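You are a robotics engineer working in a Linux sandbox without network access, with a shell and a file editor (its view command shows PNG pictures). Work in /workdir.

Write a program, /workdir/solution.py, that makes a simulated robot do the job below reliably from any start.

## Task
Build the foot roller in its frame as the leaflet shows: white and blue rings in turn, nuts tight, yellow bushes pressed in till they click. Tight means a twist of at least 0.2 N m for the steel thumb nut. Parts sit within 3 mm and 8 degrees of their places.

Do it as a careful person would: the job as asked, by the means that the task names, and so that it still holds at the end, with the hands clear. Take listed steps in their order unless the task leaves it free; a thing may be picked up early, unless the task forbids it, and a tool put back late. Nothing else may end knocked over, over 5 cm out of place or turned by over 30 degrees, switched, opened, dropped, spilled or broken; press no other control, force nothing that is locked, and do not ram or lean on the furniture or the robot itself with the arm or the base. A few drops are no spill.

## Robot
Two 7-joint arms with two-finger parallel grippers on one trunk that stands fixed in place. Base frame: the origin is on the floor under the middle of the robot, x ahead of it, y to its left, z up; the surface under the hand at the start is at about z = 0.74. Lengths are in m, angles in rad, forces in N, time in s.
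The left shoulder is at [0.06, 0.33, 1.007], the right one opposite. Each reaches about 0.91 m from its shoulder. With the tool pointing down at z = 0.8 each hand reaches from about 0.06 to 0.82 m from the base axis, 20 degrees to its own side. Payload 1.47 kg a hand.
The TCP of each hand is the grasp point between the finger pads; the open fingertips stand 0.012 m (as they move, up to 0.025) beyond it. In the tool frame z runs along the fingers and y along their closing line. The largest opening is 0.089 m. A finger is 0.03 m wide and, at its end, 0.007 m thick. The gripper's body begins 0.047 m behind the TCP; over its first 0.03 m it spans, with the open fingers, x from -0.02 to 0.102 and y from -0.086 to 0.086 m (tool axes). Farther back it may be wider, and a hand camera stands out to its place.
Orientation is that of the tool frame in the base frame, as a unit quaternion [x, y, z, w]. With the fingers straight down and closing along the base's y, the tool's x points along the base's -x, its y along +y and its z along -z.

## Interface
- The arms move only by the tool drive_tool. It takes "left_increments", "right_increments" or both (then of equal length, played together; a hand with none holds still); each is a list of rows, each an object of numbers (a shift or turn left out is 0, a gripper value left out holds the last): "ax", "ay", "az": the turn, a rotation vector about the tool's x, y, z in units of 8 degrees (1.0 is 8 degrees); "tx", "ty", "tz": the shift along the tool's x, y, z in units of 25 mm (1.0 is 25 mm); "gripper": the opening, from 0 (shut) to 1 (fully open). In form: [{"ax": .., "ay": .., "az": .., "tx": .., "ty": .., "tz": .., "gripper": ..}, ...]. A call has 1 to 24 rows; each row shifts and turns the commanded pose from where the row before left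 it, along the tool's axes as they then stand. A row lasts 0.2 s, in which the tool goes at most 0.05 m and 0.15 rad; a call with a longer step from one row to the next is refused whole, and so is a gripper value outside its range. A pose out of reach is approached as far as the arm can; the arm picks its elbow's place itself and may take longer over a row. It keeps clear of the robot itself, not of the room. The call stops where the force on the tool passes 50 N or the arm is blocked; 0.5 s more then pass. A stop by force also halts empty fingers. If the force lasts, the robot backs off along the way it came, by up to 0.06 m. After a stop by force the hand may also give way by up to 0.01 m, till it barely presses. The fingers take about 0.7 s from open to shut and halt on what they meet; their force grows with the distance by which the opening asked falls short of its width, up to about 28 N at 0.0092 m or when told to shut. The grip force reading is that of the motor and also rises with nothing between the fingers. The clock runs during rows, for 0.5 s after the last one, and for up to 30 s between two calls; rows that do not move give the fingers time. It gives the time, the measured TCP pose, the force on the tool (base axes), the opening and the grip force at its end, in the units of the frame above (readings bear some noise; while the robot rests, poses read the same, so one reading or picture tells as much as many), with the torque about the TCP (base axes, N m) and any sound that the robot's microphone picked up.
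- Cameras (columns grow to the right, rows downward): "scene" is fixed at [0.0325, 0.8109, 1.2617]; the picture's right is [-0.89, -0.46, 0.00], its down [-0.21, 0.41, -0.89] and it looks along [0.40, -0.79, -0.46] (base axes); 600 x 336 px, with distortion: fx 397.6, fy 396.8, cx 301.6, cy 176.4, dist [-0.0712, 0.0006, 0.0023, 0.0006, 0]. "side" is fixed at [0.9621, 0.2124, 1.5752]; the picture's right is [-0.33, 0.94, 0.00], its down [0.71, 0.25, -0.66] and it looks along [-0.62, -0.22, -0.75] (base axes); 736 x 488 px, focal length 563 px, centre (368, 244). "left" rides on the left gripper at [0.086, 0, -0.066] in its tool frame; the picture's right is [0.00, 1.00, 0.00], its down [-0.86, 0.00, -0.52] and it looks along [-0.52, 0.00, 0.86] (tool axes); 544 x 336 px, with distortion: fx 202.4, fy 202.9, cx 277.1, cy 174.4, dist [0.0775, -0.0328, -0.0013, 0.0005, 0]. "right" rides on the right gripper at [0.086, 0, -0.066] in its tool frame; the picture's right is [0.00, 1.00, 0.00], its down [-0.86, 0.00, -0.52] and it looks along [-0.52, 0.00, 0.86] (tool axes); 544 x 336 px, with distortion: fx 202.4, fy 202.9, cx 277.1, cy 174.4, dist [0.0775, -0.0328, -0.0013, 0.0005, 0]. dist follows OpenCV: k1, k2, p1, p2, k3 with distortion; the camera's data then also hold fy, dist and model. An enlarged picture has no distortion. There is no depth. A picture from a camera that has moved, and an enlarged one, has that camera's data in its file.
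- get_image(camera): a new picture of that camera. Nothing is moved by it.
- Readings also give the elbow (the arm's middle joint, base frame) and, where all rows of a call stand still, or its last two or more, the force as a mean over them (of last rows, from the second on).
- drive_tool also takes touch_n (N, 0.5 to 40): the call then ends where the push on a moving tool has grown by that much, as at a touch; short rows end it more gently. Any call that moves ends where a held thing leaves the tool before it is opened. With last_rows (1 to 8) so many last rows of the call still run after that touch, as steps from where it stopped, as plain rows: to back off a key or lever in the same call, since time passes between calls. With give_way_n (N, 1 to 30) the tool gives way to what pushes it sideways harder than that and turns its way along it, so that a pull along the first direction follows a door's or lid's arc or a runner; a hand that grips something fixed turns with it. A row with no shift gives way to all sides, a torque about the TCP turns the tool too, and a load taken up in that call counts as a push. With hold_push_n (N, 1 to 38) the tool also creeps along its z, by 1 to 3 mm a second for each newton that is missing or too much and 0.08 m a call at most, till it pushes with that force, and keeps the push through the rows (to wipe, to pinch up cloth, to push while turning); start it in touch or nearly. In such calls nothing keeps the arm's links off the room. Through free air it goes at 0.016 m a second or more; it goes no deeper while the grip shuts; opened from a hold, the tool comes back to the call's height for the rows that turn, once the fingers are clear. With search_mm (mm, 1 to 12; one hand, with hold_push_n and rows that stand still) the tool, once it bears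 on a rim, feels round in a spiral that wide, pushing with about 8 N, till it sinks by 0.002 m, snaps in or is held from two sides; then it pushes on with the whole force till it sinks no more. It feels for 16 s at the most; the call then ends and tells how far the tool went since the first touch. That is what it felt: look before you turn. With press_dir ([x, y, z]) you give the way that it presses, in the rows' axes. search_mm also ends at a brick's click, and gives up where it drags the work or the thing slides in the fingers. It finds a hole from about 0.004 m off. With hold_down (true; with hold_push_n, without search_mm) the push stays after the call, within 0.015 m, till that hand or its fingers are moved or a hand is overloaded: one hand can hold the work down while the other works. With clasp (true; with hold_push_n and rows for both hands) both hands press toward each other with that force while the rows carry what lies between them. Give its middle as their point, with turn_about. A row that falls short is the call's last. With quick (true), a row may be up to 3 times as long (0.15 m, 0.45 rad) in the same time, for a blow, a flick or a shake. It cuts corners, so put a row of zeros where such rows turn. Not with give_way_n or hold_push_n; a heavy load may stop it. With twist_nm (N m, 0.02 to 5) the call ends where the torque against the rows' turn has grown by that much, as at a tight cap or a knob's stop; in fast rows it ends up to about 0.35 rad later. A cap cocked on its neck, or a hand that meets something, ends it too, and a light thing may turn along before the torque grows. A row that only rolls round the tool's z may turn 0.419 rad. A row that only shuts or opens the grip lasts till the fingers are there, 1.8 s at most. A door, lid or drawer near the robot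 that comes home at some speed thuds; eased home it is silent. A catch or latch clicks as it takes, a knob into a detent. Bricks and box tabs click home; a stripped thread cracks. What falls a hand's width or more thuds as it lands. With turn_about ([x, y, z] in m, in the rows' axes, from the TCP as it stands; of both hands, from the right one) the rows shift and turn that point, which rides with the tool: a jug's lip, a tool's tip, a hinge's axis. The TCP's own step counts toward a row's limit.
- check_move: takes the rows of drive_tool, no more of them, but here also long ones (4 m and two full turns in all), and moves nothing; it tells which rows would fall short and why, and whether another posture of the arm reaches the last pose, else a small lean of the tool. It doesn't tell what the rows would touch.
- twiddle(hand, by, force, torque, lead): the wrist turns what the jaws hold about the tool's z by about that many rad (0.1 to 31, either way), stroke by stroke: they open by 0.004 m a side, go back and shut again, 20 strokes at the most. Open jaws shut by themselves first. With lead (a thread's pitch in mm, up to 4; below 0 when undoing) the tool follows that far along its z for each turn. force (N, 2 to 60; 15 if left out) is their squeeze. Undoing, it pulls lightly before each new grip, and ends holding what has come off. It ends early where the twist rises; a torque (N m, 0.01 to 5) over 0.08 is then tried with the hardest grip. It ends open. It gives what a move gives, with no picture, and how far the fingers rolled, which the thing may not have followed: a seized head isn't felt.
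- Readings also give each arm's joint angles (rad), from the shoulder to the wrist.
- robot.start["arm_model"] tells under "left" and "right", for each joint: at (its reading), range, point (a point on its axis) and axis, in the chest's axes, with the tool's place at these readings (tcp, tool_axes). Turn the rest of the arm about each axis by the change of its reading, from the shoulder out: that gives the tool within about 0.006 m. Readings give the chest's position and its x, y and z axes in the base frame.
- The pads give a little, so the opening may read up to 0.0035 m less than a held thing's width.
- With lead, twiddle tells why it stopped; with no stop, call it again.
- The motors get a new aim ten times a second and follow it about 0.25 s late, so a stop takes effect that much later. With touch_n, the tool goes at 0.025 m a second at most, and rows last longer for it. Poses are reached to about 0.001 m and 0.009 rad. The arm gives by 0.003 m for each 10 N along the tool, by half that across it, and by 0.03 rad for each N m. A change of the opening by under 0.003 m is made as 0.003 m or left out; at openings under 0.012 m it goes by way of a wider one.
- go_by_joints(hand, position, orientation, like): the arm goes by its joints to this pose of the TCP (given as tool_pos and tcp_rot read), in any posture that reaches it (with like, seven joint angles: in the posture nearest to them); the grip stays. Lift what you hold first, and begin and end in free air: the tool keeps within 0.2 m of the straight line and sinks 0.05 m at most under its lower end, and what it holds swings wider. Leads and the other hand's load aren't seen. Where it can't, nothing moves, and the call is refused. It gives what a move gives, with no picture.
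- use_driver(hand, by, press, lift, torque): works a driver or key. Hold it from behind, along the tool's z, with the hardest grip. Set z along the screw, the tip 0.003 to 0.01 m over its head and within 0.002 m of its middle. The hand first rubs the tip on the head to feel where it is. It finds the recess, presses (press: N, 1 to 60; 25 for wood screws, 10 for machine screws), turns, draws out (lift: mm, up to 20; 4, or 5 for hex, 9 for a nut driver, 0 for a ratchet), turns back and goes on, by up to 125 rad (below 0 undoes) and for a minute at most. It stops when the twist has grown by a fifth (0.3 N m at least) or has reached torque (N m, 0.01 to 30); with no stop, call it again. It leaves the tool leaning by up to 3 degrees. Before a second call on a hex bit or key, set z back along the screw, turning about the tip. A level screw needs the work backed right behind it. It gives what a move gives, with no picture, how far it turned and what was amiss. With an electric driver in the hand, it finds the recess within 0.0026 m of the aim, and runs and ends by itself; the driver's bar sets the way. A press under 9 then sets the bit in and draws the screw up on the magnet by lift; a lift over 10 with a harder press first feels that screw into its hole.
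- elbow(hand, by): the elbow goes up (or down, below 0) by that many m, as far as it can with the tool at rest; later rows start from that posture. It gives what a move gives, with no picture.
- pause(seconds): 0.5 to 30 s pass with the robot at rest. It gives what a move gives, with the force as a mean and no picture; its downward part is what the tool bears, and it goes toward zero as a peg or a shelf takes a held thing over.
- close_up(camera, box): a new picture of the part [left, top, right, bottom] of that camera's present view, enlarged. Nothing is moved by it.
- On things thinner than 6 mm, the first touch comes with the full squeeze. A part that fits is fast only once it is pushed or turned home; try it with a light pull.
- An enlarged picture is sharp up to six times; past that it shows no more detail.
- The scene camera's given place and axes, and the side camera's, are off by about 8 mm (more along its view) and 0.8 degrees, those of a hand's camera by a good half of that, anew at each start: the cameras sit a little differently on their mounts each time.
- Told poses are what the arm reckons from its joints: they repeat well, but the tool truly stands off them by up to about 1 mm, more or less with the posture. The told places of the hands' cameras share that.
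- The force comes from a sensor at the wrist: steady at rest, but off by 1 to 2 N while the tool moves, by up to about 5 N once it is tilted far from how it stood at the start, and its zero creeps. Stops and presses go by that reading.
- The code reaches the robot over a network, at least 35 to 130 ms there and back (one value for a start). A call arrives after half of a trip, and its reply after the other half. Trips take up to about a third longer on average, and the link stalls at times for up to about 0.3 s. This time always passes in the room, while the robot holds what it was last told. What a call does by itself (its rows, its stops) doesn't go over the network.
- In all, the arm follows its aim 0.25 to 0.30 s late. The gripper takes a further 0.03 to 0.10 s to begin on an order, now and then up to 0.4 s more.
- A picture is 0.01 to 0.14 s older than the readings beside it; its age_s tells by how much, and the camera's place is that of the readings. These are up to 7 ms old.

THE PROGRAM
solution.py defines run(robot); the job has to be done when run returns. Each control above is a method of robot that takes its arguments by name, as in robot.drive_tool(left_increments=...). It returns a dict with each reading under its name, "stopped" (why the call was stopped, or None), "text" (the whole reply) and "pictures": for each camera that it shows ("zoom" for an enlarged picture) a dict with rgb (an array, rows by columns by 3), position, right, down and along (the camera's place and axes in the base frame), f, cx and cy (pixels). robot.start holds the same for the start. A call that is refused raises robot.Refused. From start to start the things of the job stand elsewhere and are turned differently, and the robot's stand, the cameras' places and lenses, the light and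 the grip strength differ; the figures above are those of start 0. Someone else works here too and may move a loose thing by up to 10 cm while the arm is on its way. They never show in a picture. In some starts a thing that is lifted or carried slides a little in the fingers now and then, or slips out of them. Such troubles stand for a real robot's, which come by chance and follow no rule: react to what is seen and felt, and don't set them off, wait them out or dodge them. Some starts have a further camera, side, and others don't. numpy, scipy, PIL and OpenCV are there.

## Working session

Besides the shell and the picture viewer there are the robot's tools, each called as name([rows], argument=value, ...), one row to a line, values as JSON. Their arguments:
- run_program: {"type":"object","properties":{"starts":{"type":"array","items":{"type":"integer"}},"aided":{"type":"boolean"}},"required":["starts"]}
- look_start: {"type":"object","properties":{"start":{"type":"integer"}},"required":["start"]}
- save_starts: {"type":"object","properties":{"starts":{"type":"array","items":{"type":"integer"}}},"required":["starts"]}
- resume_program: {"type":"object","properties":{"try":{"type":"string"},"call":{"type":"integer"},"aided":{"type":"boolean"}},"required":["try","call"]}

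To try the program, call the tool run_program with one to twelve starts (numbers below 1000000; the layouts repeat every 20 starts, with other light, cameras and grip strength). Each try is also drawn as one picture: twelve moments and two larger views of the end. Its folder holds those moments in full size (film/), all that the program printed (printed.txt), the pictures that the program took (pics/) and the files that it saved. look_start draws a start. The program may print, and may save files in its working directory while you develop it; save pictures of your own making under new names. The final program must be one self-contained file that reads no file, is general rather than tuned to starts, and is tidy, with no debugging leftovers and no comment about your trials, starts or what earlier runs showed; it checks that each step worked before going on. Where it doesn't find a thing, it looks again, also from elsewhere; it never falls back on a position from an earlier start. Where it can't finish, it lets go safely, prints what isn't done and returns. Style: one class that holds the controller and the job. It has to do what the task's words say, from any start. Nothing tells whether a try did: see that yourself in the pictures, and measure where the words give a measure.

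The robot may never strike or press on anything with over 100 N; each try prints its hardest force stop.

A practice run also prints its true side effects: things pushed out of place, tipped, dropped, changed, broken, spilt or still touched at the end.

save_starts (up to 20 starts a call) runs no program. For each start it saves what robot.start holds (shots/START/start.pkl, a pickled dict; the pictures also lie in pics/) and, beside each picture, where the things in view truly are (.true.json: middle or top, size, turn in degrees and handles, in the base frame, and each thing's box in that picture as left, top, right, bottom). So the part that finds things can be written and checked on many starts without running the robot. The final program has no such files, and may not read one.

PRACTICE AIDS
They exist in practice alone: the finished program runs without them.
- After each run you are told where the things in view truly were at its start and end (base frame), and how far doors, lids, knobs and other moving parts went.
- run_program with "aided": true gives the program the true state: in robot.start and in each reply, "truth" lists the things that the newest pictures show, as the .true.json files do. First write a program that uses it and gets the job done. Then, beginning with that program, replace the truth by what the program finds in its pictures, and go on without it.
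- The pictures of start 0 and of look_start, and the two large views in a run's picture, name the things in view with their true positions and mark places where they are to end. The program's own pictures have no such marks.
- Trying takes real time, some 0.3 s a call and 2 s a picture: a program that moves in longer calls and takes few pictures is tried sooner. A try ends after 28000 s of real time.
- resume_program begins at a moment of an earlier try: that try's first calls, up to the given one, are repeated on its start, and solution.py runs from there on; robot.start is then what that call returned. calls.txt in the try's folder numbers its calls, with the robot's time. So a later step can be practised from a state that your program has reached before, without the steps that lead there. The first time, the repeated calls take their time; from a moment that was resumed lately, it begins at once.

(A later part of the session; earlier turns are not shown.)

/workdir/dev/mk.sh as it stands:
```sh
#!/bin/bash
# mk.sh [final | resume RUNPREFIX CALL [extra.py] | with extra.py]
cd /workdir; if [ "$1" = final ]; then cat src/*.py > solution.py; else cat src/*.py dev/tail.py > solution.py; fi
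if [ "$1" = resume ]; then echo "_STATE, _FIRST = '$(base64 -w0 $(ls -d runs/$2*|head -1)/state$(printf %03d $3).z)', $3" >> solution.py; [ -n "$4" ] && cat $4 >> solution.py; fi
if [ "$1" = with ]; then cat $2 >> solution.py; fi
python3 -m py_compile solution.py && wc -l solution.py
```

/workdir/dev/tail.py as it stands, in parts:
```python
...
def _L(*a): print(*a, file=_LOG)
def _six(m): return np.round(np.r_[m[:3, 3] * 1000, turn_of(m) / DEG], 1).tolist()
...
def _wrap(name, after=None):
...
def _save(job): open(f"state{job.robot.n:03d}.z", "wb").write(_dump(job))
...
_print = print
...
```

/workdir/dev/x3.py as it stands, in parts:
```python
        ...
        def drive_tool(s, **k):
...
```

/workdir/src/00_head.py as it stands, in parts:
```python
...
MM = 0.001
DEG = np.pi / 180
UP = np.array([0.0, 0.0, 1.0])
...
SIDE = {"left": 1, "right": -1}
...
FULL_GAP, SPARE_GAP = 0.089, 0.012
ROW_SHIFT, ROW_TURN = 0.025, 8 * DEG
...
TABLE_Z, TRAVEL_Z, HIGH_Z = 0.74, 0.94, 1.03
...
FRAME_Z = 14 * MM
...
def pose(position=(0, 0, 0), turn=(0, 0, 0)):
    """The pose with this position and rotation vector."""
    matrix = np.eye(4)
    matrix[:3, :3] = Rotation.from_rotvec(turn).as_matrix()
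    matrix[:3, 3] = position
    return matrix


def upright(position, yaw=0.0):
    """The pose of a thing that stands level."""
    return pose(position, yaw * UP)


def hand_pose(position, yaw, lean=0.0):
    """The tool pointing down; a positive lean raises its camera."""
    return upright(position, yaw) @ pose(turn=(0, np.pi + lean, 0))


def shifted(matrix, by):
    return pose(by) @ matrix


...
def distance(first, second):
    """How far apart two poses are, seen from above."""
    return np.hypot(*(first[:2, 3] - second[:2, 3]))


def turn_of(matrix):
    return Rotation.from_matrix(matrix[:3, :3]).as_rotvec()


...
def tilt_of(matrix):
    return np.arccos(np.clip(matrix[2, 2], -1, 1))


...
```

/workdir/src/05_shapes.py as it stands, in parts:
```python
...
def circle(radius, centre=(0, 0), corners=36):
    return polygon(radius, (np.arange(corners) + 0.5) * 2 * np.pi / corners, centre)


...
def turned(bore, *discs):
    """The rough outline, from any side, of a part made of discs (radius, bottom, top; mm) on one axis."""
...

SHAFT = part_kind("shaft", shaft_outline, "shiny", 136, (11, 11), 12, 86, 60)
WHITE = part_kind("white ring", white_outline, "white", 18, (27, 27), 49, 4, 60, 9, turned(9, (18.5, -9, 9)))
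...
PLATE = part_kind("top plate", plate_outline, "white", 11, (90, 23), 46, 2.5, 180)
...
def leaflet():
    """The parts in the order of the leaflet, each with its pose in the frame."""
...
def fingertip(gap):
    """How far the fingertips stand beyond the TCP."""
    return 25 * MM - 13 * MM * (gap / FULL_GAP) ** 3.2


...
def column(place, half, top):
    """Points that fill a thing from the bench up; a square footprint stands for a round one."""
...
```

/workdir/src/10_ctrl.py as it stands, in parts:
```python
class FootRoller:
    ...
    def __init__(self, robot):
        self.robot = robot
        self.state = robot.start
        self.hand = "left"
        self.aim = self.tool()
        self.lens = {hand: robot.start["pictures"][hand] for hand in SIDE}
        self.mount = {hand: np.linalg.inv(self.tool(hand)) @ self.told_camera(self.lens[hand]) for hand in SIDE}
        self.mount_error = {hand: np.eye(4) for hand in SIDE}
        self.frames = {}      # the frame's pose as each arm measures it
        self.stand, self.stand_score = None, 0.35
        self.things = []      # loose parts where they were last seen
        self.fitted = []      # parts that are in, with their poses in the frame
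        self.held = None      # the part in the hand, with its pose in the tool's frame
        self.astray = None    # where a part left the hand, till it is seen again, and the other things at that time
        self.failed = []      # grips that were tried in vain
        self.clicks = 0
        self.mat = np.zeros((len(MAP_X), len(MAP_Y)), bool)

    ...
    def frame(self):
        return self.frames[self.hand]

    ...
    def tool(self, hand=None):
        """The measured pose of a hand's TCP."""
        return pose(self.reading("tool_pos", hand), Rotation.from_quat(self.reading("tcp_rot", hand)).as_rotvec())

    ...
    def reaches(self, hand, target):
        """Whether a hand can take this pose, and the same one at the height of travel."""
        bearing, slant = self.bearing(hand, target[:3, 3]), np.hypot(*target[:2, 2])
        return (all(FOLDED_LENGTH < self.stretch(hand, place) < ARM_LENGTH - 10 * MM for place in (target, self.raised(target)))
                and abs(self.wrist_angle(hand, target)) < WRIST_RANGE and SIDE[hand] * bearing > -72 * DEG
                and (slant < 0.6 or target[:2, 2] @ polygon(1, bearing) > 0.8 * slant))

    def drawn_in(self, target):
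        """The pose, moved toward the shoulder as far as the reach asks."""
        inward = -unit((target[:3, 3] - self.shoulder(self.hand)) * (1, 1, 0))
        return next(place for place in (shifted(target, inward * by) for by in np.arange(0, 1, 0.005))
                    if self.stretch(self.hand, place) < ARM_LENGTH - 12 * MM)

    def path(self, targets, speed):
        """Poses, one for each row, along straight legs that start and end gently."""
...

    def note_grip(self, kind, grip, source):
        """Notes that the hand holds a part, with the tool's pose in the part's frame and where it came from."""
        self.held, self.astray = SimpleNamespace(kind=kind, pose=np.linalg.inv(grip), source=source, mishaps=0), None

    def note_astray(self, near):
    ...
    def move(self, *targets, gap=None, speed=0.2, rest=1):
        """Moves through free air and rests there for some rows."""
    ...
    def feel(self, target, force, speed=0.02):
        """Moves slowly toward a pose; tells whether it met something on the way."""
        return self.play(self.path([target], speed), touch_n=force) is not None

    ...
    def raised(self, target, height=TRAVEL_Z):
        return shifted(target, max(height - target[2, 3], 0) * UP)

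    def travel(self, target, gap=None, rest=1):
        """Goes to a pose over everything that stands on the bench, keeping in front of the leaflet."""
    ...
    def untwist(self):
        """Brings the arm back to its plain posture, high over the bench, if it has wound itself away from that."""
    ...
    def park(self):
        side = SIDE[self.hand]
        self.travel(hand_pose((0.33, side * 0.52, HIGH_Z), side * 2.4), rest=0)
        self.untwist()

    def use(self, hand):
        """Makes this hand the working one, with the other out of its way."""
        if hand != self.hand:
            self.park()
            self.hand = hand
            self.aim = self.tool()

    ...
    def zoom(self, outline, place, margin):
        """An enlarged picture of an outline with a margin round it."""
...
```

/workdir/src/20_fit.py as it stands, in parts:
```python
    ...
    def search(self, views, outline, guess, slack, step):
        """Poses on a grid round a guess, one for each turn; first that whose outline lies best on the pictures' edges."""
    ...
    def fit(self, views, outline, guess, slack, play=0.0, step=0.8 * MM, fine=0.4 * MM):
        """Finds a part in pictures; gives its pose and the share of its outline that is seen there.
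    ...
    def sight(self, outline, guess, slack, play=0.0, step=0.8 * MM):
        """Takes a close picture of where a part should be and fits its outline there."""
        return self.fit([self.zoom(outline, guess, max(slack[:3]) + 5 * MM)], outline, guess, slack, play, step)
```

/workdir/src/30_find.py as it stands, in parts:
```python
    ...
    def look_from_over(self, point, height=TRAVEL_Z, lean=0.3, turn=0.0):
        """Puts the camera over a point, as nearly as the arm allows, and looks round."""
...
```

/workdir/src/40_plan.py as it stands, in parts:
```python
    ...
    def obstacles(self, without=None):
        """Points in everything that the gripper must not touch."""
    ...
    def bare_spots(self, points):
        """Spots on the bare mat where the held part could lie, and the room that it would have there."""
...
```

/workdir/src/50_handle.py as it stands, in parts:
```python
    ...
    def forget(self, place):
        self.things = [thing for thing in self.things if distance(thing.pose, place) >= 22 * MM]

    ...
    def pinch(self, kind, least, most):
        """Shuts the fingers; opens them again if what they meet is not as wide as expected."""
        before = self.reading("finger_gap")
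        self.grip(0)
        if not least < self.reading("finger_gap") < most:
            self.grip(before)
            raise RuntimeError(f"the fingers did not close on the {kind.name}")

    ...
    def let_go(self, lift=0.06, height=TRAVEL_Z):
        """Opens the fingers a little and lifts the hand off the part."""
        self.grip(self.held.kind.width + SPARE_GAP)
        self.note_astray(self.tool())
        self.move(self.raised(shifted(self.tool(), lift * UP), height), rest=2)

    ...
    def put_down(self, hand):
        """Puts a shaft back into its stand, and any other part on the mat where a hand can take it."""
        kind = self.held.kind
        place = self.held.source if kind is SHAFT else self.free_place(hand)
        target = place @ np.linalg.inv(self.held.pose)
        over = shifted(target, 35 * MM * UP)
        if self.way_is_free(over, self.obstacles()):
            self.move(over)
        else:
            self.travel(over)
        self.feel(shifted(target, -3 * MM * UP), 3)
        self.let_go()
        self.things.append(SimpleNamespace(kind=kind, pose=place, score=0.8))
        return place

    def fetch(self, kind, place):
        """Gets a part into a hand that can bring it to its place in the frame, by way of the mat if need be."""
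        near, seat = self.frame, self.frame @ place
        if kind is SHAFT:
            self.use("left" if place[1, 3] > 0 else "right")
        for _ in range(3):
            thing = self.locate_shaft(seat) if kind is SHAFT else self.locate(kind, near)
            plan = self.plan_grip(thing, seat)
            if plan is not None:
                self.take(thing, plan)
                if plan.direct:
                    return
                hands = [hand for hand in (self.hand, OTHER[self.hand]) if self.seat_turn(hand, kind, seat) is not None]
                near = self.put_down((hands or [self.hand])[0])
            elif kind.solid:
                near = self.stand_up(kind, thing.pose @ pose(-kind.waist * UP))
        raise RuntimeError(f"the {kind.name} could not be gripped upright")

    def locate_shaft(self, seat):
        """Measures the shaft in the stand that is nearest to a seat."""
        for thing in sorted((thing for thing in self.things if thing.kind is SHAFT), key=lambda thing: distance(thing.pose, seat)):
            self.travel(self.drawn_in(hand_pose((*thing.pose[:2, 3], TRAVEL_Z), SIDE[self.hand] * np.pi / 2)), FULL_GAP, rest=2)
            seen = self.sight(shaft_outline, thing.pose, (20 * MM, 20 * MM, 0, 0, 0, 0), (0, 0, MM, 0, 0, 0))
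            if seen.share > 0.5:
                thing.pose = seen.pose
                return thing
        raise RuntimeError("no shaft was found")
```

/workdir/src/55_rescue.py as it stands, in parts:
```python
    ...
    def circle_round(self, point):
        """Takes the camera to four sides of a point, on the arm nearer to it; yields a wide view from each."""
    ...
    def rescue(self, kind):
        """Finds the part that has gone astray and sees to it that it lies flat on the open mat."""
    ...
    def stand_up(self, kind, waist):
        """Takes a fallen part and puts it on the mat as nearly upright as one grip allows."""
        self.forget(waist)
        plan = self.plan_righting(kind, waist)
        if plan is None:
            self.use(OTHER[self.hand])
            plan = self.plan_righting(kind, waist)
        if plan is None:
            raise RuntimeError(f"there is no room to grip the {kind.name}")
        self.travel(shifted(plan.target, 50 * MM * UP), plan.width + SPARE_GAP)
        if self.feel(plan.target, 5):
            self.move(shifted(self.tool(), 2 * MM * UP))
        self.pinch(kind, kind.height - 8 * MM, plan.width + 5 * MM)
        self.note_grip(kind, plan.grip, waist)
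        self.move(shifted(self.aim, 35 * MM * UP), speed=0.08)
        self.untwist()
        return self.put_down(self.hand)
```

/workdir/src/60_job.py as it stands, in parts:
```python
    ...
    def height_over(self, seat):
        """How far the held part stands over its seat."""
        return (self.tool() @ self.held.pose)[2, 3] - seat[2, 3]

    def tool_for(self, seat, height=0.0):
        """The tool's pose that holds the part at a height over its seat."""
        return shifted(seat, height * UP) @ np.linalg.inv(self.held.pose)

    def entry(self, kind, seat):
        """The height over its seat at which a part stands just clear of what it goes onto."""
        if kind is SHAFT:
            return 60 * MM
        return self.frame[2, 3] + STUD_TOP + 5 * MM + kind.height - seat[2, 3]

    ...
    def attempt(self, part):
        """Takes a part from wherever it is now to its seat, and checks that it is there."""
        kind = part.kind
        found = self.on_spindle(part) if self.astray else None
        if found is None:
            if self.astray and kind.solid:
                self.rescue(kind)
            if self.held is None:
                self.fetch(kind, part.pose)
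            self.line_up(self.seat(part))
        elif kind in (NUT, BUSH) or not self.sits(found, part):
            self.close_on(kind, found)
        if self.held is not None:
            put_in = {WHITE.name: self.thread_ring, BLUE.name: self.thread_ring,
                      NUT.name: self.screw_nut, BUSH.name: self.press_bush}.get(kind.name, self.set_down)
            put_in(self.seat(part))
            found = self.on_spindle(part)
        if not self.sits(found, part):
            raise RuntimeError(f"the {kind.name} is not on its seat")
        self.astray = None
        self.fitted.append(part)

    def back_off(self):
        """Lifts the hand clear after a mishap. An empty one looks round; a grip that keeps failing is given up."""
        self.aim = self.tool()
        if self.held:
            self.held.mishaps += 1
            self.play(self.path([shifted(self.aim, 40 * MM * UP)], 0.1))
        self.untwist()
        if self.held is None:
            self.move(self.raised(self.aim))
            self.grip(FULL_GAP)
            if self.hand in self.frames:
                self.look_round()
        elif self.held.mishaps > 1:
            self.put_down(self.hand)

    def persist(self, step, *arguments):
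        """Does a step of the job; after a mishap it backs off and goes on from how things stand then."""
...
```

```bash
cd /workdir; cat > dev/x5.py <<'E'
def _PRE(job):
    rng = np.random.default_rng(int(job.robot.start["pictures"]["left"]["rgb"].sum()) % 100000)
    job.persist(job.prepare)
    for part in leaflet()[:2]:
        job.fetch(SHAFT, part.pose)
        seat = job.seat(part); target = job.tool_for(seat, job.entry(SHAFT, seat))
        poses = job.path([job.raised(job.aim), job.raised(target), target], 0.2)
        at = int(rng.uniform(0.05, 1.0) * len(poses))
        before, rows = job.aim, []
        for t in (poses + [poses[-1]] * 3)[:at + 4]:
            step = np.linalg.inv(before) @ t
            rows.append(dict(zip(("tx", "ty", "tz", "ax", "ay", "az"), np.r_[step[:3, 3] / ROW_SHIFT, turn_of(step) / ROW_TURN].tolist()))); before = t
        rows[at]["gripper"] = 0.016 / FULL_GAP
        job.state = job.robot.drive_tool(**{job.hand + "_increments": rows[:24]}); job.aim = job.tool(); job.held = None
        job.things = [t for t in job.things if not (t.kind is SHAFT and distance(t.pose, seat) < 0.135)]
        job.move(job.raised(job.aim, 0.97), rest=5)
        job.look_from_over(job.frame[:3, 3] + (-0.06, 0, 0), 0.97)
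        _print("drop", at, len(poses), [(t["centre"], t["tilt"]) for t in job.robot.truth if "shaft" in t["name"]])
        _save(job)
    job.park()
    job.build = lambda: None
E
dev/mk.sh with dev/x5.py
```

```text
1476 solution.py
```

run_program(starts=[0,1,2,3,4,5,6,7], aided=true)

```text
start 0: the program ran to its end; ended at 162 s after 74 calls; force stops 0; side effects: none; picture: runs/027_start0/film.png
truly, at the start (base frame, m): hexagon shaft middle [0.275, -0.015, 0.815], turned -90.0 degrees; knobbed ring middle [0.488, -0.132, 0.749], turned -122.0 degrees; ribbed ring middle [0.243, -0.406, 0.749], turned -174.0 degrees; knobbed ring middle [0.508, 0.088, 0.749], turned 133.0 degrees; ribbed ring middle [0.204, -0.029, 0.749], turned -101.0 degrees; knobbed ring middle [0.531, 0.363, 0.749], turned 121.0 degrees; hexagon shaft middle [0.275, -0.085, 0.815], turned -90.0 degrees; ribbed ring middle [0.307, -0.364, 0.749], turned 50.0 degrees; knobbed ring middle [0.247, 0.103, 0.749], turned 70.0 degrees; ribbed ring middle [0.442, -0.216, 0.749], turned -68.0 degrees; knobbed ring middle [0.527, 0.181, 0.749], turned 70.0 degrees; ribbed ring middle [0.296, -0.216, 0.749], turned -44.0 degrees; side plate middle [0.356, 0.314, 0.745], turned -97.0 degrees; flanged bush middle [0.415, 0.149, 0.748], turned 54.0 degrees; steel thumb nut middle [0.525, -0.267, 0.747], turned -94.0 degrees; flanged bush middle [0.384, -0.241, 0.748], turned -35.0 degrees
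truly, at the end (base frame, m): hexagon shaft middle [0.363, -0.007, 0.76], turned -81.0 degrees; knobbed ring middle [0.488, -0.132, 0.749], turned -122.0 degrees; ribbed ring middle [0.243, -0.406, 0.749], turned -174.0 degrees; knobbed ring middle [0.508, 0.088, 0.749], turned 133.0 degrees; ribbed ring middle [0.204, -0.029, 0.749], turned -101.0 degrees; knobbed ring middle [0.531, 0.363, 0.749], turned 121.0 degrees; hexagon shaft middle [0.322, -0.074, 0.764], turned -96.0 degrees; ribbed ring middle [0.307, -0.364, 0.749], turned 50.0 degrees; knobbed ring middle [0.247, 0.103, 0.749], turned 70.0 degrees; ribbed ring middle [0.442, -0.216, 0.749], turned -68.0 degrees; knobbed ring middle [0.527, 0.181, 0.749], turned 70.0 degrees; ribbed ring middle [0.296, -0.216, 0.749], turned -44.0 degrees; side plate middle [0.356, 0.314, 0.745], turned -97.0 degrees; flanged bush middle [0.415, 0.149, 0.748], turned 54.0 degrees; steel thumb nut middle [0.525, -0.267, 0.747], turned -94.0 degrees; flanged bush middle [0.384, -0.241, 0.748], turned -35.0 degrees
drop 5 11 [([0.363, -0.007, 0.76], 80), ([0.275, -0.085, 0.815], 0)]
drop 8 11 [([0.363, -0.007, 0.76], 80), ([0.322, -0.074, 0.764], 85)]
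fitted 0 calls 74

start 1: the program ran to its end; ended at 162 s after 75 calls; force stops 0; side effects: none; picture: runs/027_start1/film.png
truly, at the start (base frame, m): hexagon shaft middle [0.425, -0.015, 0.815], turned -90.0 degrees; knobbed ring middle [0.581, 0.125, 0.749], turned -110.0 degrees; ribbed ring middle [0.651, -0.196, 0.749], turned -52.0 degrees; knobbed ring middle [0.483, 0.097, 0.749], turned -82.0 degrees; ribbed ring middle [0.444, -0.146, 0.749], turned 55.0 degrees; knobbed ring middle [0.771, 0.285, 0.749], turned -81.0 degrees; hexagon shaft middle [0.425, -0.085, 0.815], turned -90.0 degrees; ribbed ring middle [0.602, -0.29, 0.749], turned -154.0 degrees; knobbed ring middle [0.665, 0.041, 0.749], turned -130.0 degrees; ribbed ring middle [0.62, -0.036, 0.749], turned 81.0 degrees; knobbed ring middle [0.683, 0.281, 0.749], turned -135.0 degrees; ribbed ring middle [0.458, -0.26, 0.749], turned -21.0 degrees; side plate middle [0.399, 0.249, 0.745], turned 93.0 degrees; flanged bush middle [0.387, -0.37, 0.748], turned -115.0 degrees; steel thumb nut middle [0.536, -0.238, 0.747], turned -161.0 degrees; flanged bush middle [0.482, -0.356, 0.748], turned -21.0 degrees
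truly, at the end (base frame, m): hexagon shaft middle [0.537, -0.034, 0.76], turned 72.0 degrees; knobbed ring middle [0.581, 0.125, 0.749], turned -110.0 degrees; ribbed ring middle [0.651, -0.196, 0.749], turned -52.0 degrees; knobbed ring middle [0.483, 0.097, 0.749], turned -82.0 degrees; ribbed ring middle [0.444, -0.146, 0.749], turned 55.0 degrees; knobbed ring middle [0.771, 0.285, 0.749], turned -81.0 degrees; hexagon shaft middle [0.511, -0.069, 0.758], turned 102.0 degrees; ribbed ring middle [0.602, -0.29, 0.749], turned -154.0 degrees; knobbed ring middle [0.665, 0.041, 0.749], turned -130.0 degrees; ribbed ring middle [0.62, -0.036, 0.749], turned 81.0 degrees; knobbed ring middle [0.683, 0.281, 0.749], turned -135.0 degrees; ribbed ring middle [0.458, -0.26, 0.749], turned -21.0 degrees; side plate middle [0.399, 0.249, 0.745], turned 93.0 degrees; flanged bush middle [0.387, -0.37, 0.748], turned -115.0 degrees; steel thumb nut middle [0.536, -0.238, 0.747], turned -161.0 degrees; flanged bush middle [0.482, -0.356, 0.748], turned -21.0 degrees
drop 6 11 [([0.537, -0.034, 0.76], 90), ([0.425, -0.085, 0.815], 0)]
drop 5 11 [([0.537, -0.034, 0.76], 90), ([0.511, -0.069, 0.758], 83)]
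fitted 0 calls 75

start 2: the program ran to its end; ended at 172 s after 76 calls; force stops 0; side effects: none; picture: runs/027_start2/film.png
truly, at the start (base frame, m): hexagon shaft middle [0.325, 0.035, 0.815], turned -90.0 degrees; knobbed ring middle [0.529, 0.19, 0.749], turned -100.0 degrees; ribbed ring middle [0.34, -0.148, 0.749], turned 154.0 degrees; knobbed ring middle [0.459, 0.275, 0.749], turned 13.0 degrees; ribbed ring middle [0.545, 0.013, 0.749], turned -158.0 degrees; knobbed ring middle [0.613, 0.288, 0.749], turned -166.0 degrees; hexagon shaft middle [0.325, -0.035, 0.815], turned -90.0 degrees; ribbed ring middle [0.542, -0.062, 0.749], turned -83.0 degrees; knobbed ring middle [0.445, 0.162, 0.749], turned 61.0 degrees; ribbed ring middle [0.459, -0.167, 0.749], turned -46.0 degrees; knobbed ring middle [0.444, 0.504, 0.749], turned 3.0 degrees; ribbed ring middle [0.3, -0.356, 0.749], turned 24.0 degrees; side plate middle [0.308, 0.298, 0.745], turned 66.0 degrees; flanged bush middle [0.272, -0.288, 0.748], turned -103.0 degrees; steel thumb nut middle [0.377, -0.083, 0.747], turned 179.0 degrees; flanged bush middle [0.591, -0.293, 0.748], turned -41.0 degrees
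truly, at the end (base frame, m): hexagon shaft middle [0.408, 0.076, 0.758], turned -104.0 degrees; knobbed ring middle [0.529, 0.19, 0.749], turned -100.0 degrees; ribbed ring middle [0.34, -0.148, 0.749], turned 154.0 degrees; knobbed ring middle [0.459, 0.275, 0.749], turned 13.0 degrees; ribbed ring middle [0.545, 0.013, 0.749], turned -158.0 degrees; knobbed ring middle [0.613, 0.288, 0.749], turned -166.0 degrees; hexagon shaft middle [0.325, -0.035, 0.815], turned -88.0 degrees; ribbed ring middle [0.542, -0.062, 0.749], turned -83.0 degrees; knobbed ring middle [0.445, 0.162, 0.749], turned 61.0 degrees; ribbed ring middle [0.459, -0.167, 0.749], turned -46.0 degrees; knobbed ring middle [0.444, 0.504, 0.749], turned 3.0 degrees; ribbed ring middle [0.3, -0.356, 0.749], turned 24.0 degrees; side plate middle [0.308, 0.298, 0.745], turned 66.0 degrees; flanged bush middle [0.272, -0.288, 0.748], turned -103.0 degrees; steel thumb nut middle [0.377, -0.083, 0.747], turned 179.0 degrees; flanged bush middle [0.591, -0.293, 0.748], turned -41.0 degrees
drop 5 11 [([0.408, 0.076, 0.758], 83), ([0.325, -0.035, 0.815], 0)]
drop 4 11 [([0.408, 0.076, 0.758], 83), ([0.325, -0.035, 0.815], 0)]
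fitted 0 calls 76

start 3: the program ran to its end; ended at 163 s after 74 calls; force stops 0; side effects: none; picture: runs/027_start3/film.png
truly, at the start (base frame, m): hexagon shaft middle [0.375, 0.135, 0.815], turned -90.0 degrees; knobbed ring middle [0.519, 0.286, 0.749], turned -94.0 degrees; ribbed ring middle [0.424, 0.155, 0.749], turned -94.0 degrees; knobbed ring middle [0.44, 0.249, 0.749], turned 54.0 degrees; ribbed ring middle [0.565, -0.049, 0.749], turned 101.0 degrees; knobbed ring middle [0.5, 0.564, 0.749], turned -35.0 degrees; hexagon shaft middle [0.375, 0.065, 0.815], turned -90.0 degrees; ribbed ring middle [0.496, -0.261, 0.749], turned -60.0 degrees; knobbed ring middle [0.369, 0.478, 0.749], turned -21.0 degrees; ribbed ring middle [0.38, -0.289, 0.749], turned 64.0 degrees; knobbed ring middle [0.61, 0.449, 0.749], turned 178.0 degrees; ribbed ring middle [0.493, -0.125, 0.749], turned -105.0 degrees; side plate middle [0.358, 0.287, 0.745], turned 93.0 degrees; flanged bush middle [0.615, -0.101, 0.748], turned -98.0 degrees; steel thumb nut middle [0.47, -0.039, 0.747], turned 105.0 degrees; flanged bush middle [0.417, -0.211, 0.748], turned -110.0 degrees
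truly, at the end (base frame, m): hexagon shaft middle [0.467, 0.108, 0.759], turned 89.0 degrees; knobbed ring middle [0.519, 0.286, 0.749], turned -94.0 degrees; ribbed ring middle [0.425, 0.155, 0.749], turned -95.0 degrees; knobbed ring middle [0.44, 0.249, 0.749], turned 54.0 degrees; ribbed ring middle [0.565, -0.049, 0.749], turned 101.0 degrees; knobbed ring middle [0.5, 0.564, 0.749], turned -35.0 degrees; hexagon shaft middle [0.531, 0.09, 0.76], turned -91.0 degrees; ribbed ring middle [0.496, -0.261, 0.749], turned -60.0 degrees; knobbed ring middle [0.369, 0.478, 0.749], turned -21.0 degrees; ribbed ring middle [0.38, -0.289, 0.749], turned 64.0 degrees; knobbed ring middle [0.61, 0.449, 0.749], turned 178.0 degrees; ribbed ring middle [0.493, -0.125, 0.749], turned -105.0 degrees; side plate middle [0.358, 0.287, 0.745], turned 93.0 degrees; flanged bush middle [0.615, -0.101, 0.748], turned -98.0 degrees; steel thumb nut middle [0.47, -0.039, 0.747], turned 105.0 degrees; flanged bush middle [0.417, -0.211, 0.748], turned -110.0 degrees
drop 5 11 [([0.463, 0.109, 0.758], 82), ([0.375, 0.065, 0.815], 0)]
drop 7 11 [([0.467, 0.108, 0.759], 82), ([0.531, 0.09, 0.76], 95)]
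fitted 0 calls 74

start 4: the program ran to its end; ended at 161 s after 74 calls; force stops 0; side effects: none; picture: runs/027_start4/film.png
truly, at the start (base frame, m): hexagon shaft middle [0.375, -0.015, 0.815], turned -90.0 degrees; knobbed ring middle [0.638, 0.01, 0.749], turned -90.0 degrees; ribbed ring middle [0.514, -0.258, 0.749], turned 24.0 degrees; knobbed ring middle [0.555, 0.336, 0.749], turned -135.0 degrees; ribbed ring middle [0.382, -0.49, 0.749], turned 122.0 degrees; knobbed ring middle [0.4, 0.107, 0.749], turned 121.0 degrees; hexagon shaft middle [0.375, -0.085, 0.815], turned -90.0 degrees; ribbed ring middle [0.653, -0.113, 0.749], turned 136.0 degrees; knobbed ring middle [0.437, -0.102, 0.749], turned -83.0 degrees; ribbed ring middle [0.53, -0.352, 0.749], turned -82.0 degrees; knobbed ring middle [0.74, 0.121, 0.749], turned -38.0 degrees; ribbed ring middle [0.576, -0.165, 0.749], turned -143.0 degrees; side plate middle [0.457, 0.283, 0.745], turned -84.0 degrees; flanged bush middle [0.313, 0.045, 0.748], turned 104.0 degrees; steel thumb nut middle [0.304, -0.099, 0.747], turned 173.0 degrees; flanged bush middle [0.571, -0.074, 0.748], turned 65.0 degrees
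truly, at the end (base frame, m): hexagon shaft middle [0.458, -0.049, 0.756], turned -131.0 degrees; knobbed ring middle [0.638, 0.01, 0.749], turned -90.0 degrees; ribbed ring middle [0.514, -0.258, 0.749], turned 24.0 degrees; knobbed ring middle [0.555, 0.336, 0.749], turned -135.0 degrees; ribbed ring middle [0.382, -0.49, 0.749], turned 122.0 degrees; knobbed ring middle [0.4, 0.107, 0.749], turned 121.0 degrees; hexagon shaft middle [0.338, -0.034, 0.759], turned -178.0 degrees; ribbed ring middle [0.653, -0.113, 0.749], turned 136.0 degrees; knobbed ring middle [0.437, -0.102, 0.749], turned -83.0 degrees; ribbed ring middle [0.53, -0.352, 0.749], turned -82.0 degrees; knobbed ring middle [0.74, 0.121, 0.749], turned -38.0 degrees; ribbed ring middle [0.576, -0.165, 0.749], turned -143.0 degrees; side plate middle [0.457, 0.283, 0.745], turned -84.0 degrees; flanged bush middle [0.313, 0.045, 0.748], turned 104.0 degrees; steel thumb nut middle [0.304, -0.099, 0.747], turned 173.0 degrees; flanged bush middle [0.571, -0.074, 0.748], turned 65.0 degrees
drop 4 11 [([0.458, -0.049, 0.756], 85), ([0.375, -0.085, 0.815], 0)]
drop 3 11 [([0.458, -0.049, 0.756], 85), ([0.338, -0.034, 0.759], 103)]
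fitted 0 calls 74

start 5: the program ran to its end; ended at 170 s after 77 calls; force stops 0; side effects: none; picture: runs/027_start5/film.png
truly, at the start (base frame, m): hexagon shaft middle [0.325, 0.085, 0.815], turned -90.0 degrees; knobbed ring middle [0.545, 0.284, 0.749], turned -124.0 degrees; ribbed ring middle [0.413, -0.221, 0.749], turned -120.0 degrees; knobbed ring middle [0.538, 0.112, 0.749], turned 128.0 degrees; ribbed ring middle [0.559, -0.074, 0.749], turned 171.0 degrees; knobbed ring middle [0.581, 0.418, 0.749], turned 112.0 degrees; hexagon shaft middle [0.325, 0.015, 0.815], turned -90.0 degrees; ribbed ring middle [0.296, -0.212, 0.749], turned -142.0 degrees; knobbed ring middle [0.303, -0.094, 0.749], turned -120.0 degrees; ribbed ring middle [0.339, -0.348, 0.749], turned -162.0 degrees; knobbed ring middle [0.424, 0.22, 0.749], turned 120.0 degrees; ribbed ring middle [0.524, -0.453, 0.749], turned -23.0 degrees; side plate middle [0.338, 0.355, 0.745], turned -85.0 degrees; flanged bush middle [0.259, 0.045, 0.748], turned 113.0 degrees; steel thumb nut middle [0.423, -0.298, 0.747], turned -108.0 degrees; flanged bush middle [0.382, 0.104, 0.748], turned -177.0 degrees
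truly, at the end (base frame, m): hexagon shaft middle [0.475, 0.13, 0.762], turned -21.0 degrees; knobbed ring middle [0.545, 0.284, 0.749], turned -124.0 degrees; ribbed ring middle [0.413, -0.221, 0.749], turned -120.0 degrees; knobbed ring middle [0.538, 0.112, 0.749], turned 128.0 degrees; ribbed ring middle [0.559, -0.074, 0.749], turned 171.0 degrees; knobbed ring middle [0.581, 0.418, 0.749], turned 112.0 degrees; hexagon shaft middle [0.416, 0.051, 0.756], turned 136.0 degrees; ribbed ring middle [0.296, -0.212, 0.749], turned -142.0 degrees; knobbed ring middle [0.303, -0.094, 0.749], turned -120.0 degrees; ribbed ring middle [0.339, -0.348, 0.749], turned -162.0 degrees; knobbed ring middle [0.424, 0.22, 0.749], turned 120.0 degrees; ribbed ring middle [0.524, -0.453, 0.749], turned -23.0 degrees; side plate middle [0.338, 0.355, 0.745], turned -85.0 degrees; flanged bush middle [0.259, 0.045, 0.748], turned 113.0 degrees; steel thumb nut middle [0.423, -0.298, 0.747], turned -108.0 degrees; flanged bush middle [0.394, 0.106, 0.751], turned 158.0 degrees
drop 10 11 [([0.475, 0.13, 0.762], 79), ([0.325, 0.015, 0.815], 0)]
drop 0 11 [([0.475, 0.13, 0.762], 79), ([0.416, 0.051, 0.756], 84)]
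fitted 0 calls 77

start 6: the program ran to its end; ended at 165 s after 77 calls; force stops 0; side effects: none; picture: runs/027_start6/film.png
truly, at the start (base frame, m): hexagon shaft middle [0.425, 0.085, 0.815], turned -90.0 degrees; knobbed ring middle [0.655, 0.187, 0.749], turned -76.0 degrees; ribbed ring middle [0.477, -0.263, 0.749], turned 169.0 degrees; knobbed ring middle [0.534, 0.195, 0.749], turned 49.0 degrees; ribbed ring middle [0.511, -0.352, 0.749], turned -173.0 degrees; knobbed ring middle [0.656, 0.428, 0.749], turned -119.0 degrees; hexagon shaft middle [0.425, 0.015, 0.815], turned -90.0 degrees; ribbed ring middle [0.54, -0.246, 0.749], turned 160.0 degrees; knobbed ring middle [0.427, 0.25, 0.749], turned 108.0 degrees; ribbed ring middle [0.655, -0.036, 0.749], turned -177.0 degrees; knobbed ring middle [0.687, 0.292, 0.749], turned 31.0 degrees; ribbed ring middle [0.64, -0.356, 0.749], turned -60.0 degrees; side plate middle [0.491, 0.469, 0.745], turned -144.0 degrees; flanged bush middle [0.715, -0.302, 0.748], turned -131.0 degrees; steel thumb nut middle [0.371, -0.228, 0.747], turned -103.0 degrees; flanged bush middle [0.635, 0.036, 0.748], turned 67.0 degrees
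truly, at the end (base frame, m): hexagon shaft middle [0.425, 0.085, 0.815], turned -91.0 degrees; knobbed ring middle [0.655, 0.187, 0.749], turned -76.0 degrees; ribbed ring middle [0.477, -0.263, 0.749], turned 169.0 degrees; knobbed ring middle [0.534, 0.195, 0.749], turned 49.0 degrees; ribbed ring middle [0.511, -0.352, 0.749], turned -173.0 degrees; knobbed ring middle [0.656, 0.428, 0.749], turned -119.0 degrees; hexagon shaft middle [0.439, 0.015, 0.828], turned -90.0 degrees; ribbed ring middle [0.54, -0.246, 0.749], turned 160.0 degrees; knobbed ring middle [0.427, 0.25, 0.749], turned 108.0 degrees; ribbed ring middle [0.655, -0.036, 0.749], turned -177.0 degrees; knobbed ring middle [0.687, 0.292, 0.749], turned 31.0 degrees; ribbed ring middle [0.64, -0.356, 0.749], turned -60.0 degrees; side plate middle [0.491, 0.469, 0.745], turned -144.0 degrees; flanged bush middle [0.715, -0.302, 0.748], turned -131.0 degrees; steel thumb nut middle [0.371, -0.228, 0.747], turned -103.0 degrees; flanged bush middle [0.635, 0.036, 0.748], turned 67.0 degrees
drop 0 11 [([0.425, 0.085, 0.815], 0), ([0.425, 0.015, 0.815], 0)]
drop 5 11 [([0.425, 0.085, 0.815], 0), ([0.439, 0.015, 0.828], 0)]
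fitted 0 calls 77

start 7: the program ran to its end; ended at 161 s after 74 calls; force stops 0; side effects: none; picture: runs/027_start7/film.png
truly, at the start (base frame, m): hexagon shaft middle [0.325, 0.035, 0.815], turned -90.0 degrees; knobbed ring middle [0.544, 0.052, 0.749], turned 11.0 degrees; ribbed ring middle [0.38, -0.221, 0.749], turned 130.0 degrees; knobbed ring middle [0.541, 0.134, 0.749], turned 11.0 degrees; ribbed ring middle [0.325, -0.286, 0.749], turned -14.0 degrees; knobbed ring middle [0.587, 0.429, 0.749], turned -105.0 degrees; hexagon shaft middle [0.325, -0.035, 0.815], turned -90.0 degrees; ribbed ring middle [0.661, -0.367, 0.749], turned 155.0 degrees; knobbed ring middle [0.355, 0.405, 0.749], turned 4.0 degrees; ribbed ring middle [0.509, -0.452, 0.749], turned 89.0 degrees; knobbed ring middle [0.261, 0.014, 0.749], turned -75.0 degrees; ribbed ring middle [0.547, -0.075, 0.749], turned 156.0 degrees; side plate middle [0.456, 0.271, 0.745], turned -154.0 degrees; flanged bush middle [0.315, 0.14, 0.748], turned -109.0 degrees; steel thumb nut middle [0.372, -0.519, 0.747], turned -143.0 degrees; flanged bush middle [0.408, -0.155, 0.748], turned -29.0 degrees
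truly, at the end (base frame, m): hexagon shaft middle [0.467, 0.031, 0.774], turned -98.0 degrees; knobbed ring middle [0.544, 0.052, 0.749], turned 11.0 degrees; ribbed ring middle [0.38, -0.221, 0.749], turned 130.0 degrees; knobbed ring middle [0.541, 0.134, 0.749], turned 11.0 degrees; ribbed ring middle [0.325, -0.286, 0.749], turned -14.0 degrees; knobbed ring middle [0.587, 0.429, 0.749], turned -105.0 degrees; hexagon shaft middle [0.431, -0.057, 0.761], turned 83.0 degrees; ribbed ring middle [0.661, -0.367, 0.749], turned 155.0 degrees; knobbed ring middle [0.355, 0.405, 0.749], turned 4.0 degrees; ribbed ring middle [0.509, -0.452, 0.749], turned 89.0 degrees; knobbed ring middle [0.261, 0.014, 0.749], turned -75.0 degrees; ribbed ring middle [0.547, -0.075, 0.749], turned 156.0 degrees; side plate middle [0.456, 0.271, 0.745], turned -154.0 degrees; flanged bush middle [0.315, 0.14, 0.748], turned -109.0 degrees; steel thumb nut middle [0.372, -0.519, 0.747], turned -143.0 degrees; flanged bush middle [0.408, -0.155, 0.748], turned -29.0 degrees
drop 7 11 [([0.467, 0.031, 0.774], 90), ([0.325, -0.035, 0.815], 0)]
drop 6 11 [([0.467, 0.031, 0.774], 90), ([0.431, -0.057, 0.761], 90)]
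fitted 0 calls 74
```

```bash
cd /workdir; python3 - <<'E'
import glob,cv2,numpy as np
ims=[]
for s in range(8):
    f=sorted(glob.glob(f'runs/027_start{s}/pics/*_right.png'))[-1]
    im=cv2.imread(f)[::-1,::-1]; im=im[60:300,120:440]; ims.append(cv2.resize(im,None,fx=1.5,fy=1.5,interpolation=cv2.INTER_CUBIC))
cv2.imwrite('dev/t1.png',np.vstack([np.hstack(ims[:3]),np.hstack(ims[3:6]),np.hstack([ims[6],ims[7],ims[7]*0])]))
E
```

```text
(no output)
```

View /workdir/dev/t1.png

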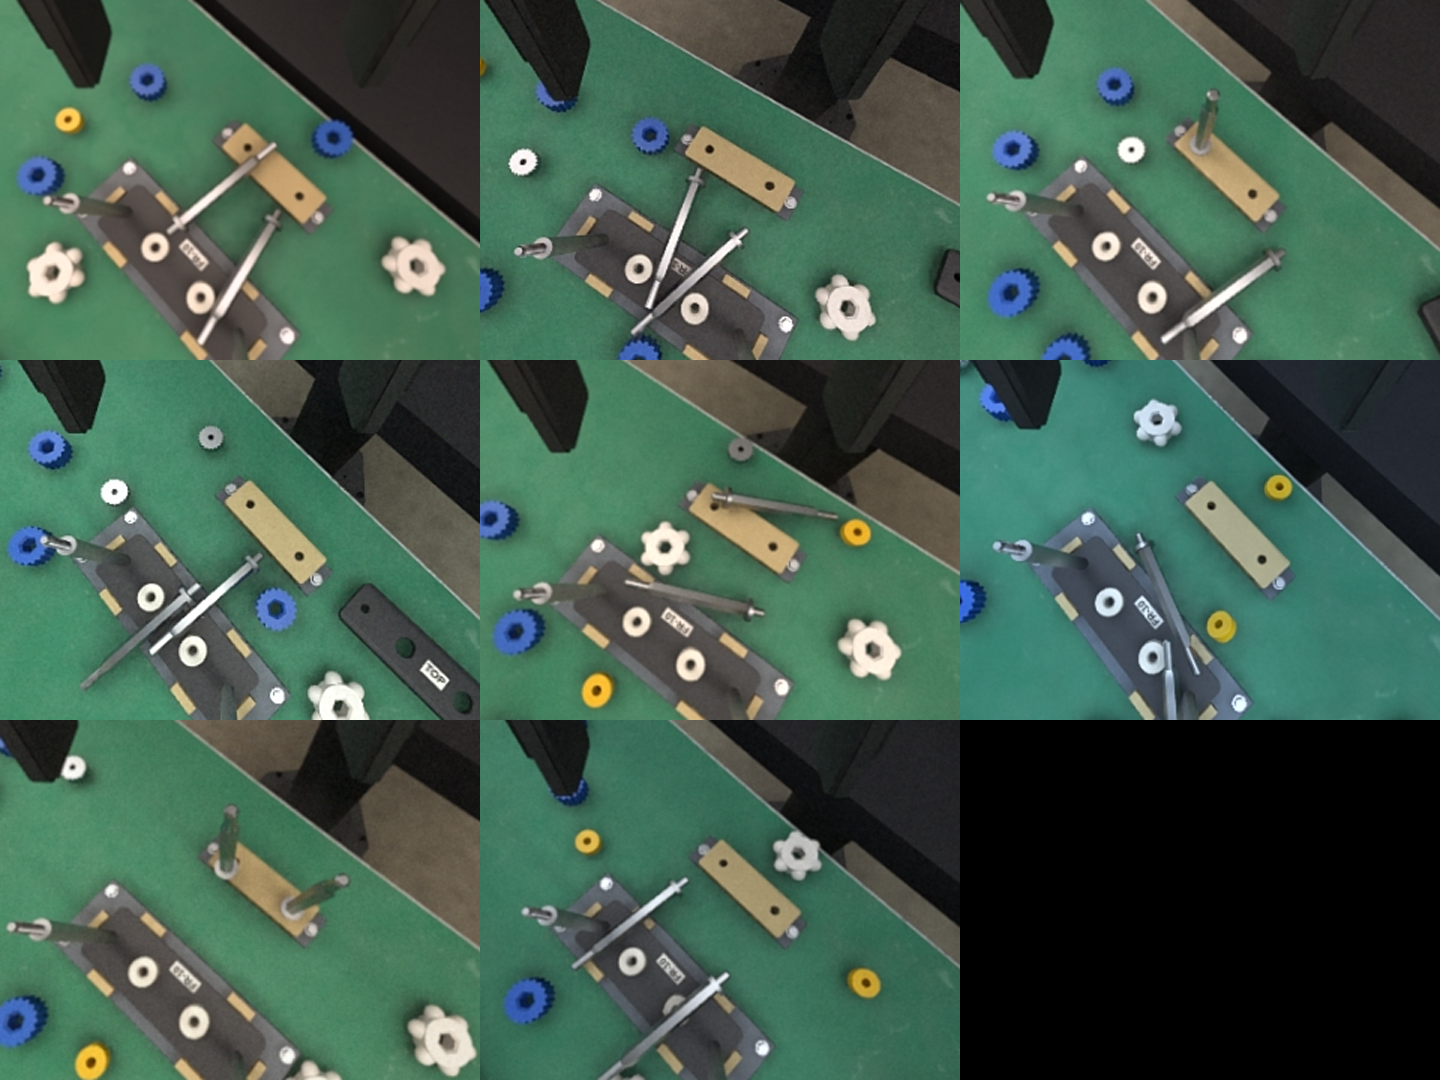

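```bash
cd /workdir; cp -r src dev/src_before_shaft; python3 - <<'E'
import sys; sys.path.insert(0,'/workdir/dev'); from ed import *
sub('05_shapes.py','''"shiny", 136, (11, 11), 12, 86, 60)''','''"shiny", 136, (11, 11), 12, 86, 60, 68,
                  turned(2.6, (3.94, -68, 68), (6.5, -51, 39), (11.1, -55.2, -51)))''')
sub('10_ctrl.py','''    def note_grip(self, kind, grip, source):
        """Notes that the hand holds a part, with the tool's pose in the part's frame and where it came from."""
        self.held, self.astray = SimpleNamespace(kind=kind, pose=np.linalg.inv(grip), source=source, mishaps=0), None
''','''    def note_grip(self, kind, grip, source):
        """Notes that the hand holds a part, with the tool's pose in the part's frame and where it came from."""
        self.held, self.astray = SimpleNamespace(kind=kind, pose=np.linalg.inv(grip), source=source, chances=0), None
''')
sub('10_ctrl.py',"        self.things = []      # loose","        self.hole = None      # where the shaft at hand stood in the stand, seen from the frame\n        self.things = []      # loose")
sub('60_job.py',"            self.held.mishaps += 1\n","            self.held.chances -= 1\n")
sub('60_job.py',"        elif self.held.mishaps > 1:\n","        elif self.held.chances < 0:\n")
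sub('50_handle.py',"                if plan.direct:\n                    return\n","                if plan.direct:\n                    self.held.chances = 1\n                    return\n")
sub('50_handle.py',"            elif kind.solid:\n","            elif kind not in (SHAFT, PLATE):\n")
sub('50_handle.py',"                thing.pose = seen.pose\n                return thing\n        raise RuntimeError(\"no shaft","                thing.pose, self.hole = seen.pose, np.linalg.inv(self.frame) @ seen.pose\n                return thing\n        raise RuntimeError(\"no shaft")
sub('50_handle.py',"""        self.things.append(SimpleNamespace(kind=kind, pose=place, score=0.8))
""","""        if tilt_of(place) < 0.5:
            self.things.append(SimpleNamespace(kind=kind, pose=place, score=0.8))
""")
sub('60_job.py',"""            if self.astray and kind.solid:
                self.rescue(kind)
""","""            if self.astray and kind is SHAFT:
                self.rescue_shaft()
            elif self.astray and kind.solid:
                self.rescue(kind)
""")
cut('55_rescue.py',"        self.travel(shifted(plan.target, 50 * MM * UP)",None,'''        self.pick_up(kind, plan, waist)
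        return self.put_down(self.hand)

    def pick_up(self, kind, plan, source):
        """Grips a fallen part, as deeply as what it lies on allows, and lifts it."""
        self.travel(shifted(plan.target, 50 * MM * UP), plan.width + SPARE_GAP)
        if self.feel(plan.target, 5):
            self.move(shifted(self.tool(), 2 * MM * UP))
        self.pinch(kind, min(kind.height, kind.width) - 8 * MM, plan.width + 5 * MM)
        self.note_grip(kind, plan.grip, source)
        self.move(shifted(self.aim, 35 * MM * UP), speed=0.08)
        self.untwist()
''')
open('/workdir/src/57_shaft.py','w').write('''
    # ------------------------------------------------------------------ a fallen shaft

    def find_lying_shaft(self, near):
        """Looks from above for a shaft that has toppled near a pose, then measures it from four sides."""
        guess = pose((*near[:2, 3], TABLE_Z + 18 * MM), (0, -np.pi / 2, 0))
        for turn in (0, 0.9, -0.9):
            self.look_from_over(guess[:3, 3], HIGH_Z, 0.45, turn)
            view = self.zoom(SHAFT.solid, guess, 0.1)
            places = self.search([view], SHAFT.solid, guess, (0, 0.12, 0.12, np.pi, 0, 0), 2.5 * MM)
            for place in [place for rank, place in enumerate(places)
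                          if all(place[:3, 2] @ better[:3, 2] < 0.95 for better in places[:rank])][:3]:
                views = [self.zoom(SHAFT.solid, place, 20 * MM) for _ in self.circle_round(place[:3, 3])]
                seen = self.fit(views, SHAFT.solid, place, (16 * MM, 6 * MM, 10 * MM, 0.06, 0.25, 0), step=2 * MM, fine=MM)
                if seen.share > 0.5:
                    return seen.pose @ pose(SHAFT.waist * UP)
        raise RuntimeError("the fallen shaft was not found")

    def roomiest(self, hand, grip, places, points):
        """Of some poses for a gripped shaft, the one that leaves the hand most room, or None if none has enough."""
        rooms = [self.room(place @ grip, SHAFT.width + SPARE_GAP, points) if self.reaches(hand, place @ grip) else 0
                 for place in places]
        return places[np.argmax(rooms)] if max(rooms) > 5 * MM else None

    def plan_raising(self, lying):
        """Chooses a hand and a grip for a lying shaft, with its pose in the stand if the hand can lean so far."""
        bench = column(lying @ pose(-SHAFT.waist * UP, (0, np.pi / 2, 0)), (0.15, 0.1), self.frame[2, 3] - FRAME_Z)
        points, options = np.vstack([self.obstacles(), bench]), []
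        for depth, turn, lean, bite in product(np.arange(35, 106, 10) * MM, (0, 1), (1.1, 1.3, 1.55, 1.8), (3, 5, 8)):
            tip = (bite * MM - 15 * MM * abs(np.cos(lean))) / np.sin(lean) - fingertip(SHAFT.width)
            grip = hand_pose((0, 0, -depth), 0, lean) @ pose(tip * UP, turn * np.pi * UP)
            room = self.room(lying @ grip, SHAFT.width + SPARE_GAP, points)
            for hand in (hand for hand in SIDE if room > MM and self.reaches(hand, lying @ grip)):
                holes = [self.frames[hand] @ self.hole @ upright((0, 0, 0), yaw) for yaw in np.arange(24) * 15 * DEG]
                hole = self.roomiest(hand, grip, holes, points) if not turn and depth < 70 * MM and lean < 1.6 else None
                cost = 20 * (hole is None) + 3 * lean - bite / 2 - min(room, 4 * MM) / MM + abs(depth - 55 * MM) / 0.02
                options.append(SimpleNamespace(cost=cost, hand=hand, grip=grip, target=lying @ grip, width=SHAFT.width, hole=hole))
        if not options:
            raise RuntimeError("there is no room to grip the fallen shaft")
        return min(options, key=lambda option: option.cost)

    def open_place(self, grip):
        """A pose on the most open part of the mat in which the hand can lay down a shaft."""
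        points = self.obstacles()
        spots, clear = self.bare_spots(points)
        for spot in spots[np.argsort(np.linalg.norm(spots - self.frame[:3, 3], axis=1) - 8 * np.minimum(clear, 0.1))]:
            waists = [upright(spot - (SHAFT.height - 8 * MM) * UP, yaw) for yaw in np.arange(8) * np.pi / 4]
            places = [waist @ pose(turn=(0, -93 * DEG, 0)) @ pose(SHAFT.waist * UP) for waist in waists]
            if (place := self.roomiest(self.hand, grip, places, points)) is not None:
                return place
        raise RuntimeError("there is no free place for the shaft")

    def rescue_shaft(self):
        """Gets the shaft that has gone astray back into its stand, by way of the open mat if it lies hemmed in."""
        for _ in range(4):
            self.forget(self.frame @ self.hole)
            if self.see_shaft(self.frame @ self.hole):
                return
            lying = self.find_lying_shaft(self.astray.pose)
            plan = self.plan_raising(lying)
            self.use(plan.hand)
            self.pick_up(SHAFT, plan, lying)
            place = self.open_place(plan.grip) if plan.hole is None else plan.hole
            self.move(self.raised(self.aim, HIGH_Z), self.raised(self.tool_for(place), HIGH_Z), self.tool_for(place, 25 * MM))
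            for aside in np.vstack([(0, 0), circle(2.5 * MM, corners=6), circle(4.7 * MM, corners=12)]):
                self.move(self.tool_for(shifted(place, (*aside, 0)), 20 * MM), speed=0.05)
                self.feel(self.tool_for(shifted(place, (*aside, 0)), -MM), 3)
                if self.height_over(place) < 7 * MM:
                    break
                self.move(shifted(self.aim, 6 * MM * UP))
            else:
                raise RuntimeError("the shaft did not go into its stand")
            self.let_go()
            self.hole = self.hole if plan.hole is None else np.linalg.inv(self.frame) @ plan.hole
        raise RuntimeError("the shaft does not stay upright")
''')
cut('50_handle.py',"    def locate_shaft(self, seat):",None,'''    def see_shaft(self, place):
        """The shaft that stands in the stand near a pose, measured from close by, or None."""
        self.travel(self.drawn_in(hand_pose((*place[:2, 3], TRAVEL_Z), SIDE[self.hand] * np.pi / 2)), FULL_GAP, rest=2)
        seen = self.sight(shaft_outline, place, (20 * MM, 20 * MM, 0, 0, 0, 0), (0, 0, MM, 0, 0, 0))
        if seen.share < 0.5:
            return None
        self.forget(place)
        self.things.append(SimpleNamespace(kind=SHAFT, pose=seen.pose, score=2.0))
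        self.hole, self.astray = np.linalg.inv(self.frame) @ seen.pose, None
        return self.things[-1]

    def locate_shaft(self, seat):
        """Measures the shaft in the stand that is nearest to a seat."""
        places = [thing.pose for thing in self.things if thing.kind is SHAFT]
        for place in sorted(places, key=lambda place: distance(place, seat)):
            if thing := self.see_shaft(place):
                return thing
        raise RuntimeError("no shaft was found")
''')
E
cat > dev/x6.py <<'E'
_wrap("plan_raising", lambda self, r, lying: _L(" raising", r.hand, round(r.cost, 2), _six(r.target), "grip", _six(r.grip), "hole", r.hole is not None and _six(r.hole @ r.grip)))
def _PRE(job):
    rng = np.random.default_rng(int(job.robot.start["pictures"]["left"]["rgb"].sum()) % 100000 + len(job.fitted))
    real, count = job.robot._r, {}
    class Dropper:
        start, Refused = real.start, real.Refused
        def __getattr__(s, n): return getattr(real, n)
        def drive_tool(s, **k):
            import sys
            names = [sys._getframe(i).f_code.co_name for i in range(1, 7)]
            rows = k.get(job.hand + "_increments")
            step = len(job.fitted)
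            if job.held and job.held.kind is _WHAT and "bring" in names and "travel" in names and len(rows) > 7 and count.get(step, 0) < _TIMES:
                count[step] = count.get(step, 0) + 1
                at = int(rng.uniform(0.1, 0.8) * len(rows))
                rows[at]["gripper"] = (job.held.kind.width + 0.004) / FULL_GAP
                k[job.hand + "_increments"] = rows[:at + 4]
                st = dict(real.drive_tool(**k)); st["stopped"] = "injected: the held thing left the tool"
                return st
            return real.drive_tool(**k)
    job.robot._r = Dropper()
    full = leaflet()
    globals()["leaflet"] = lambda: [full[i] for i in _PARTS]
_WHAT, _TIMES, _PARTS = SHAFT, 1, (0, 1)
E
dev/mk.sh with dev/x6.py
```

```text
1573 solution.py
```

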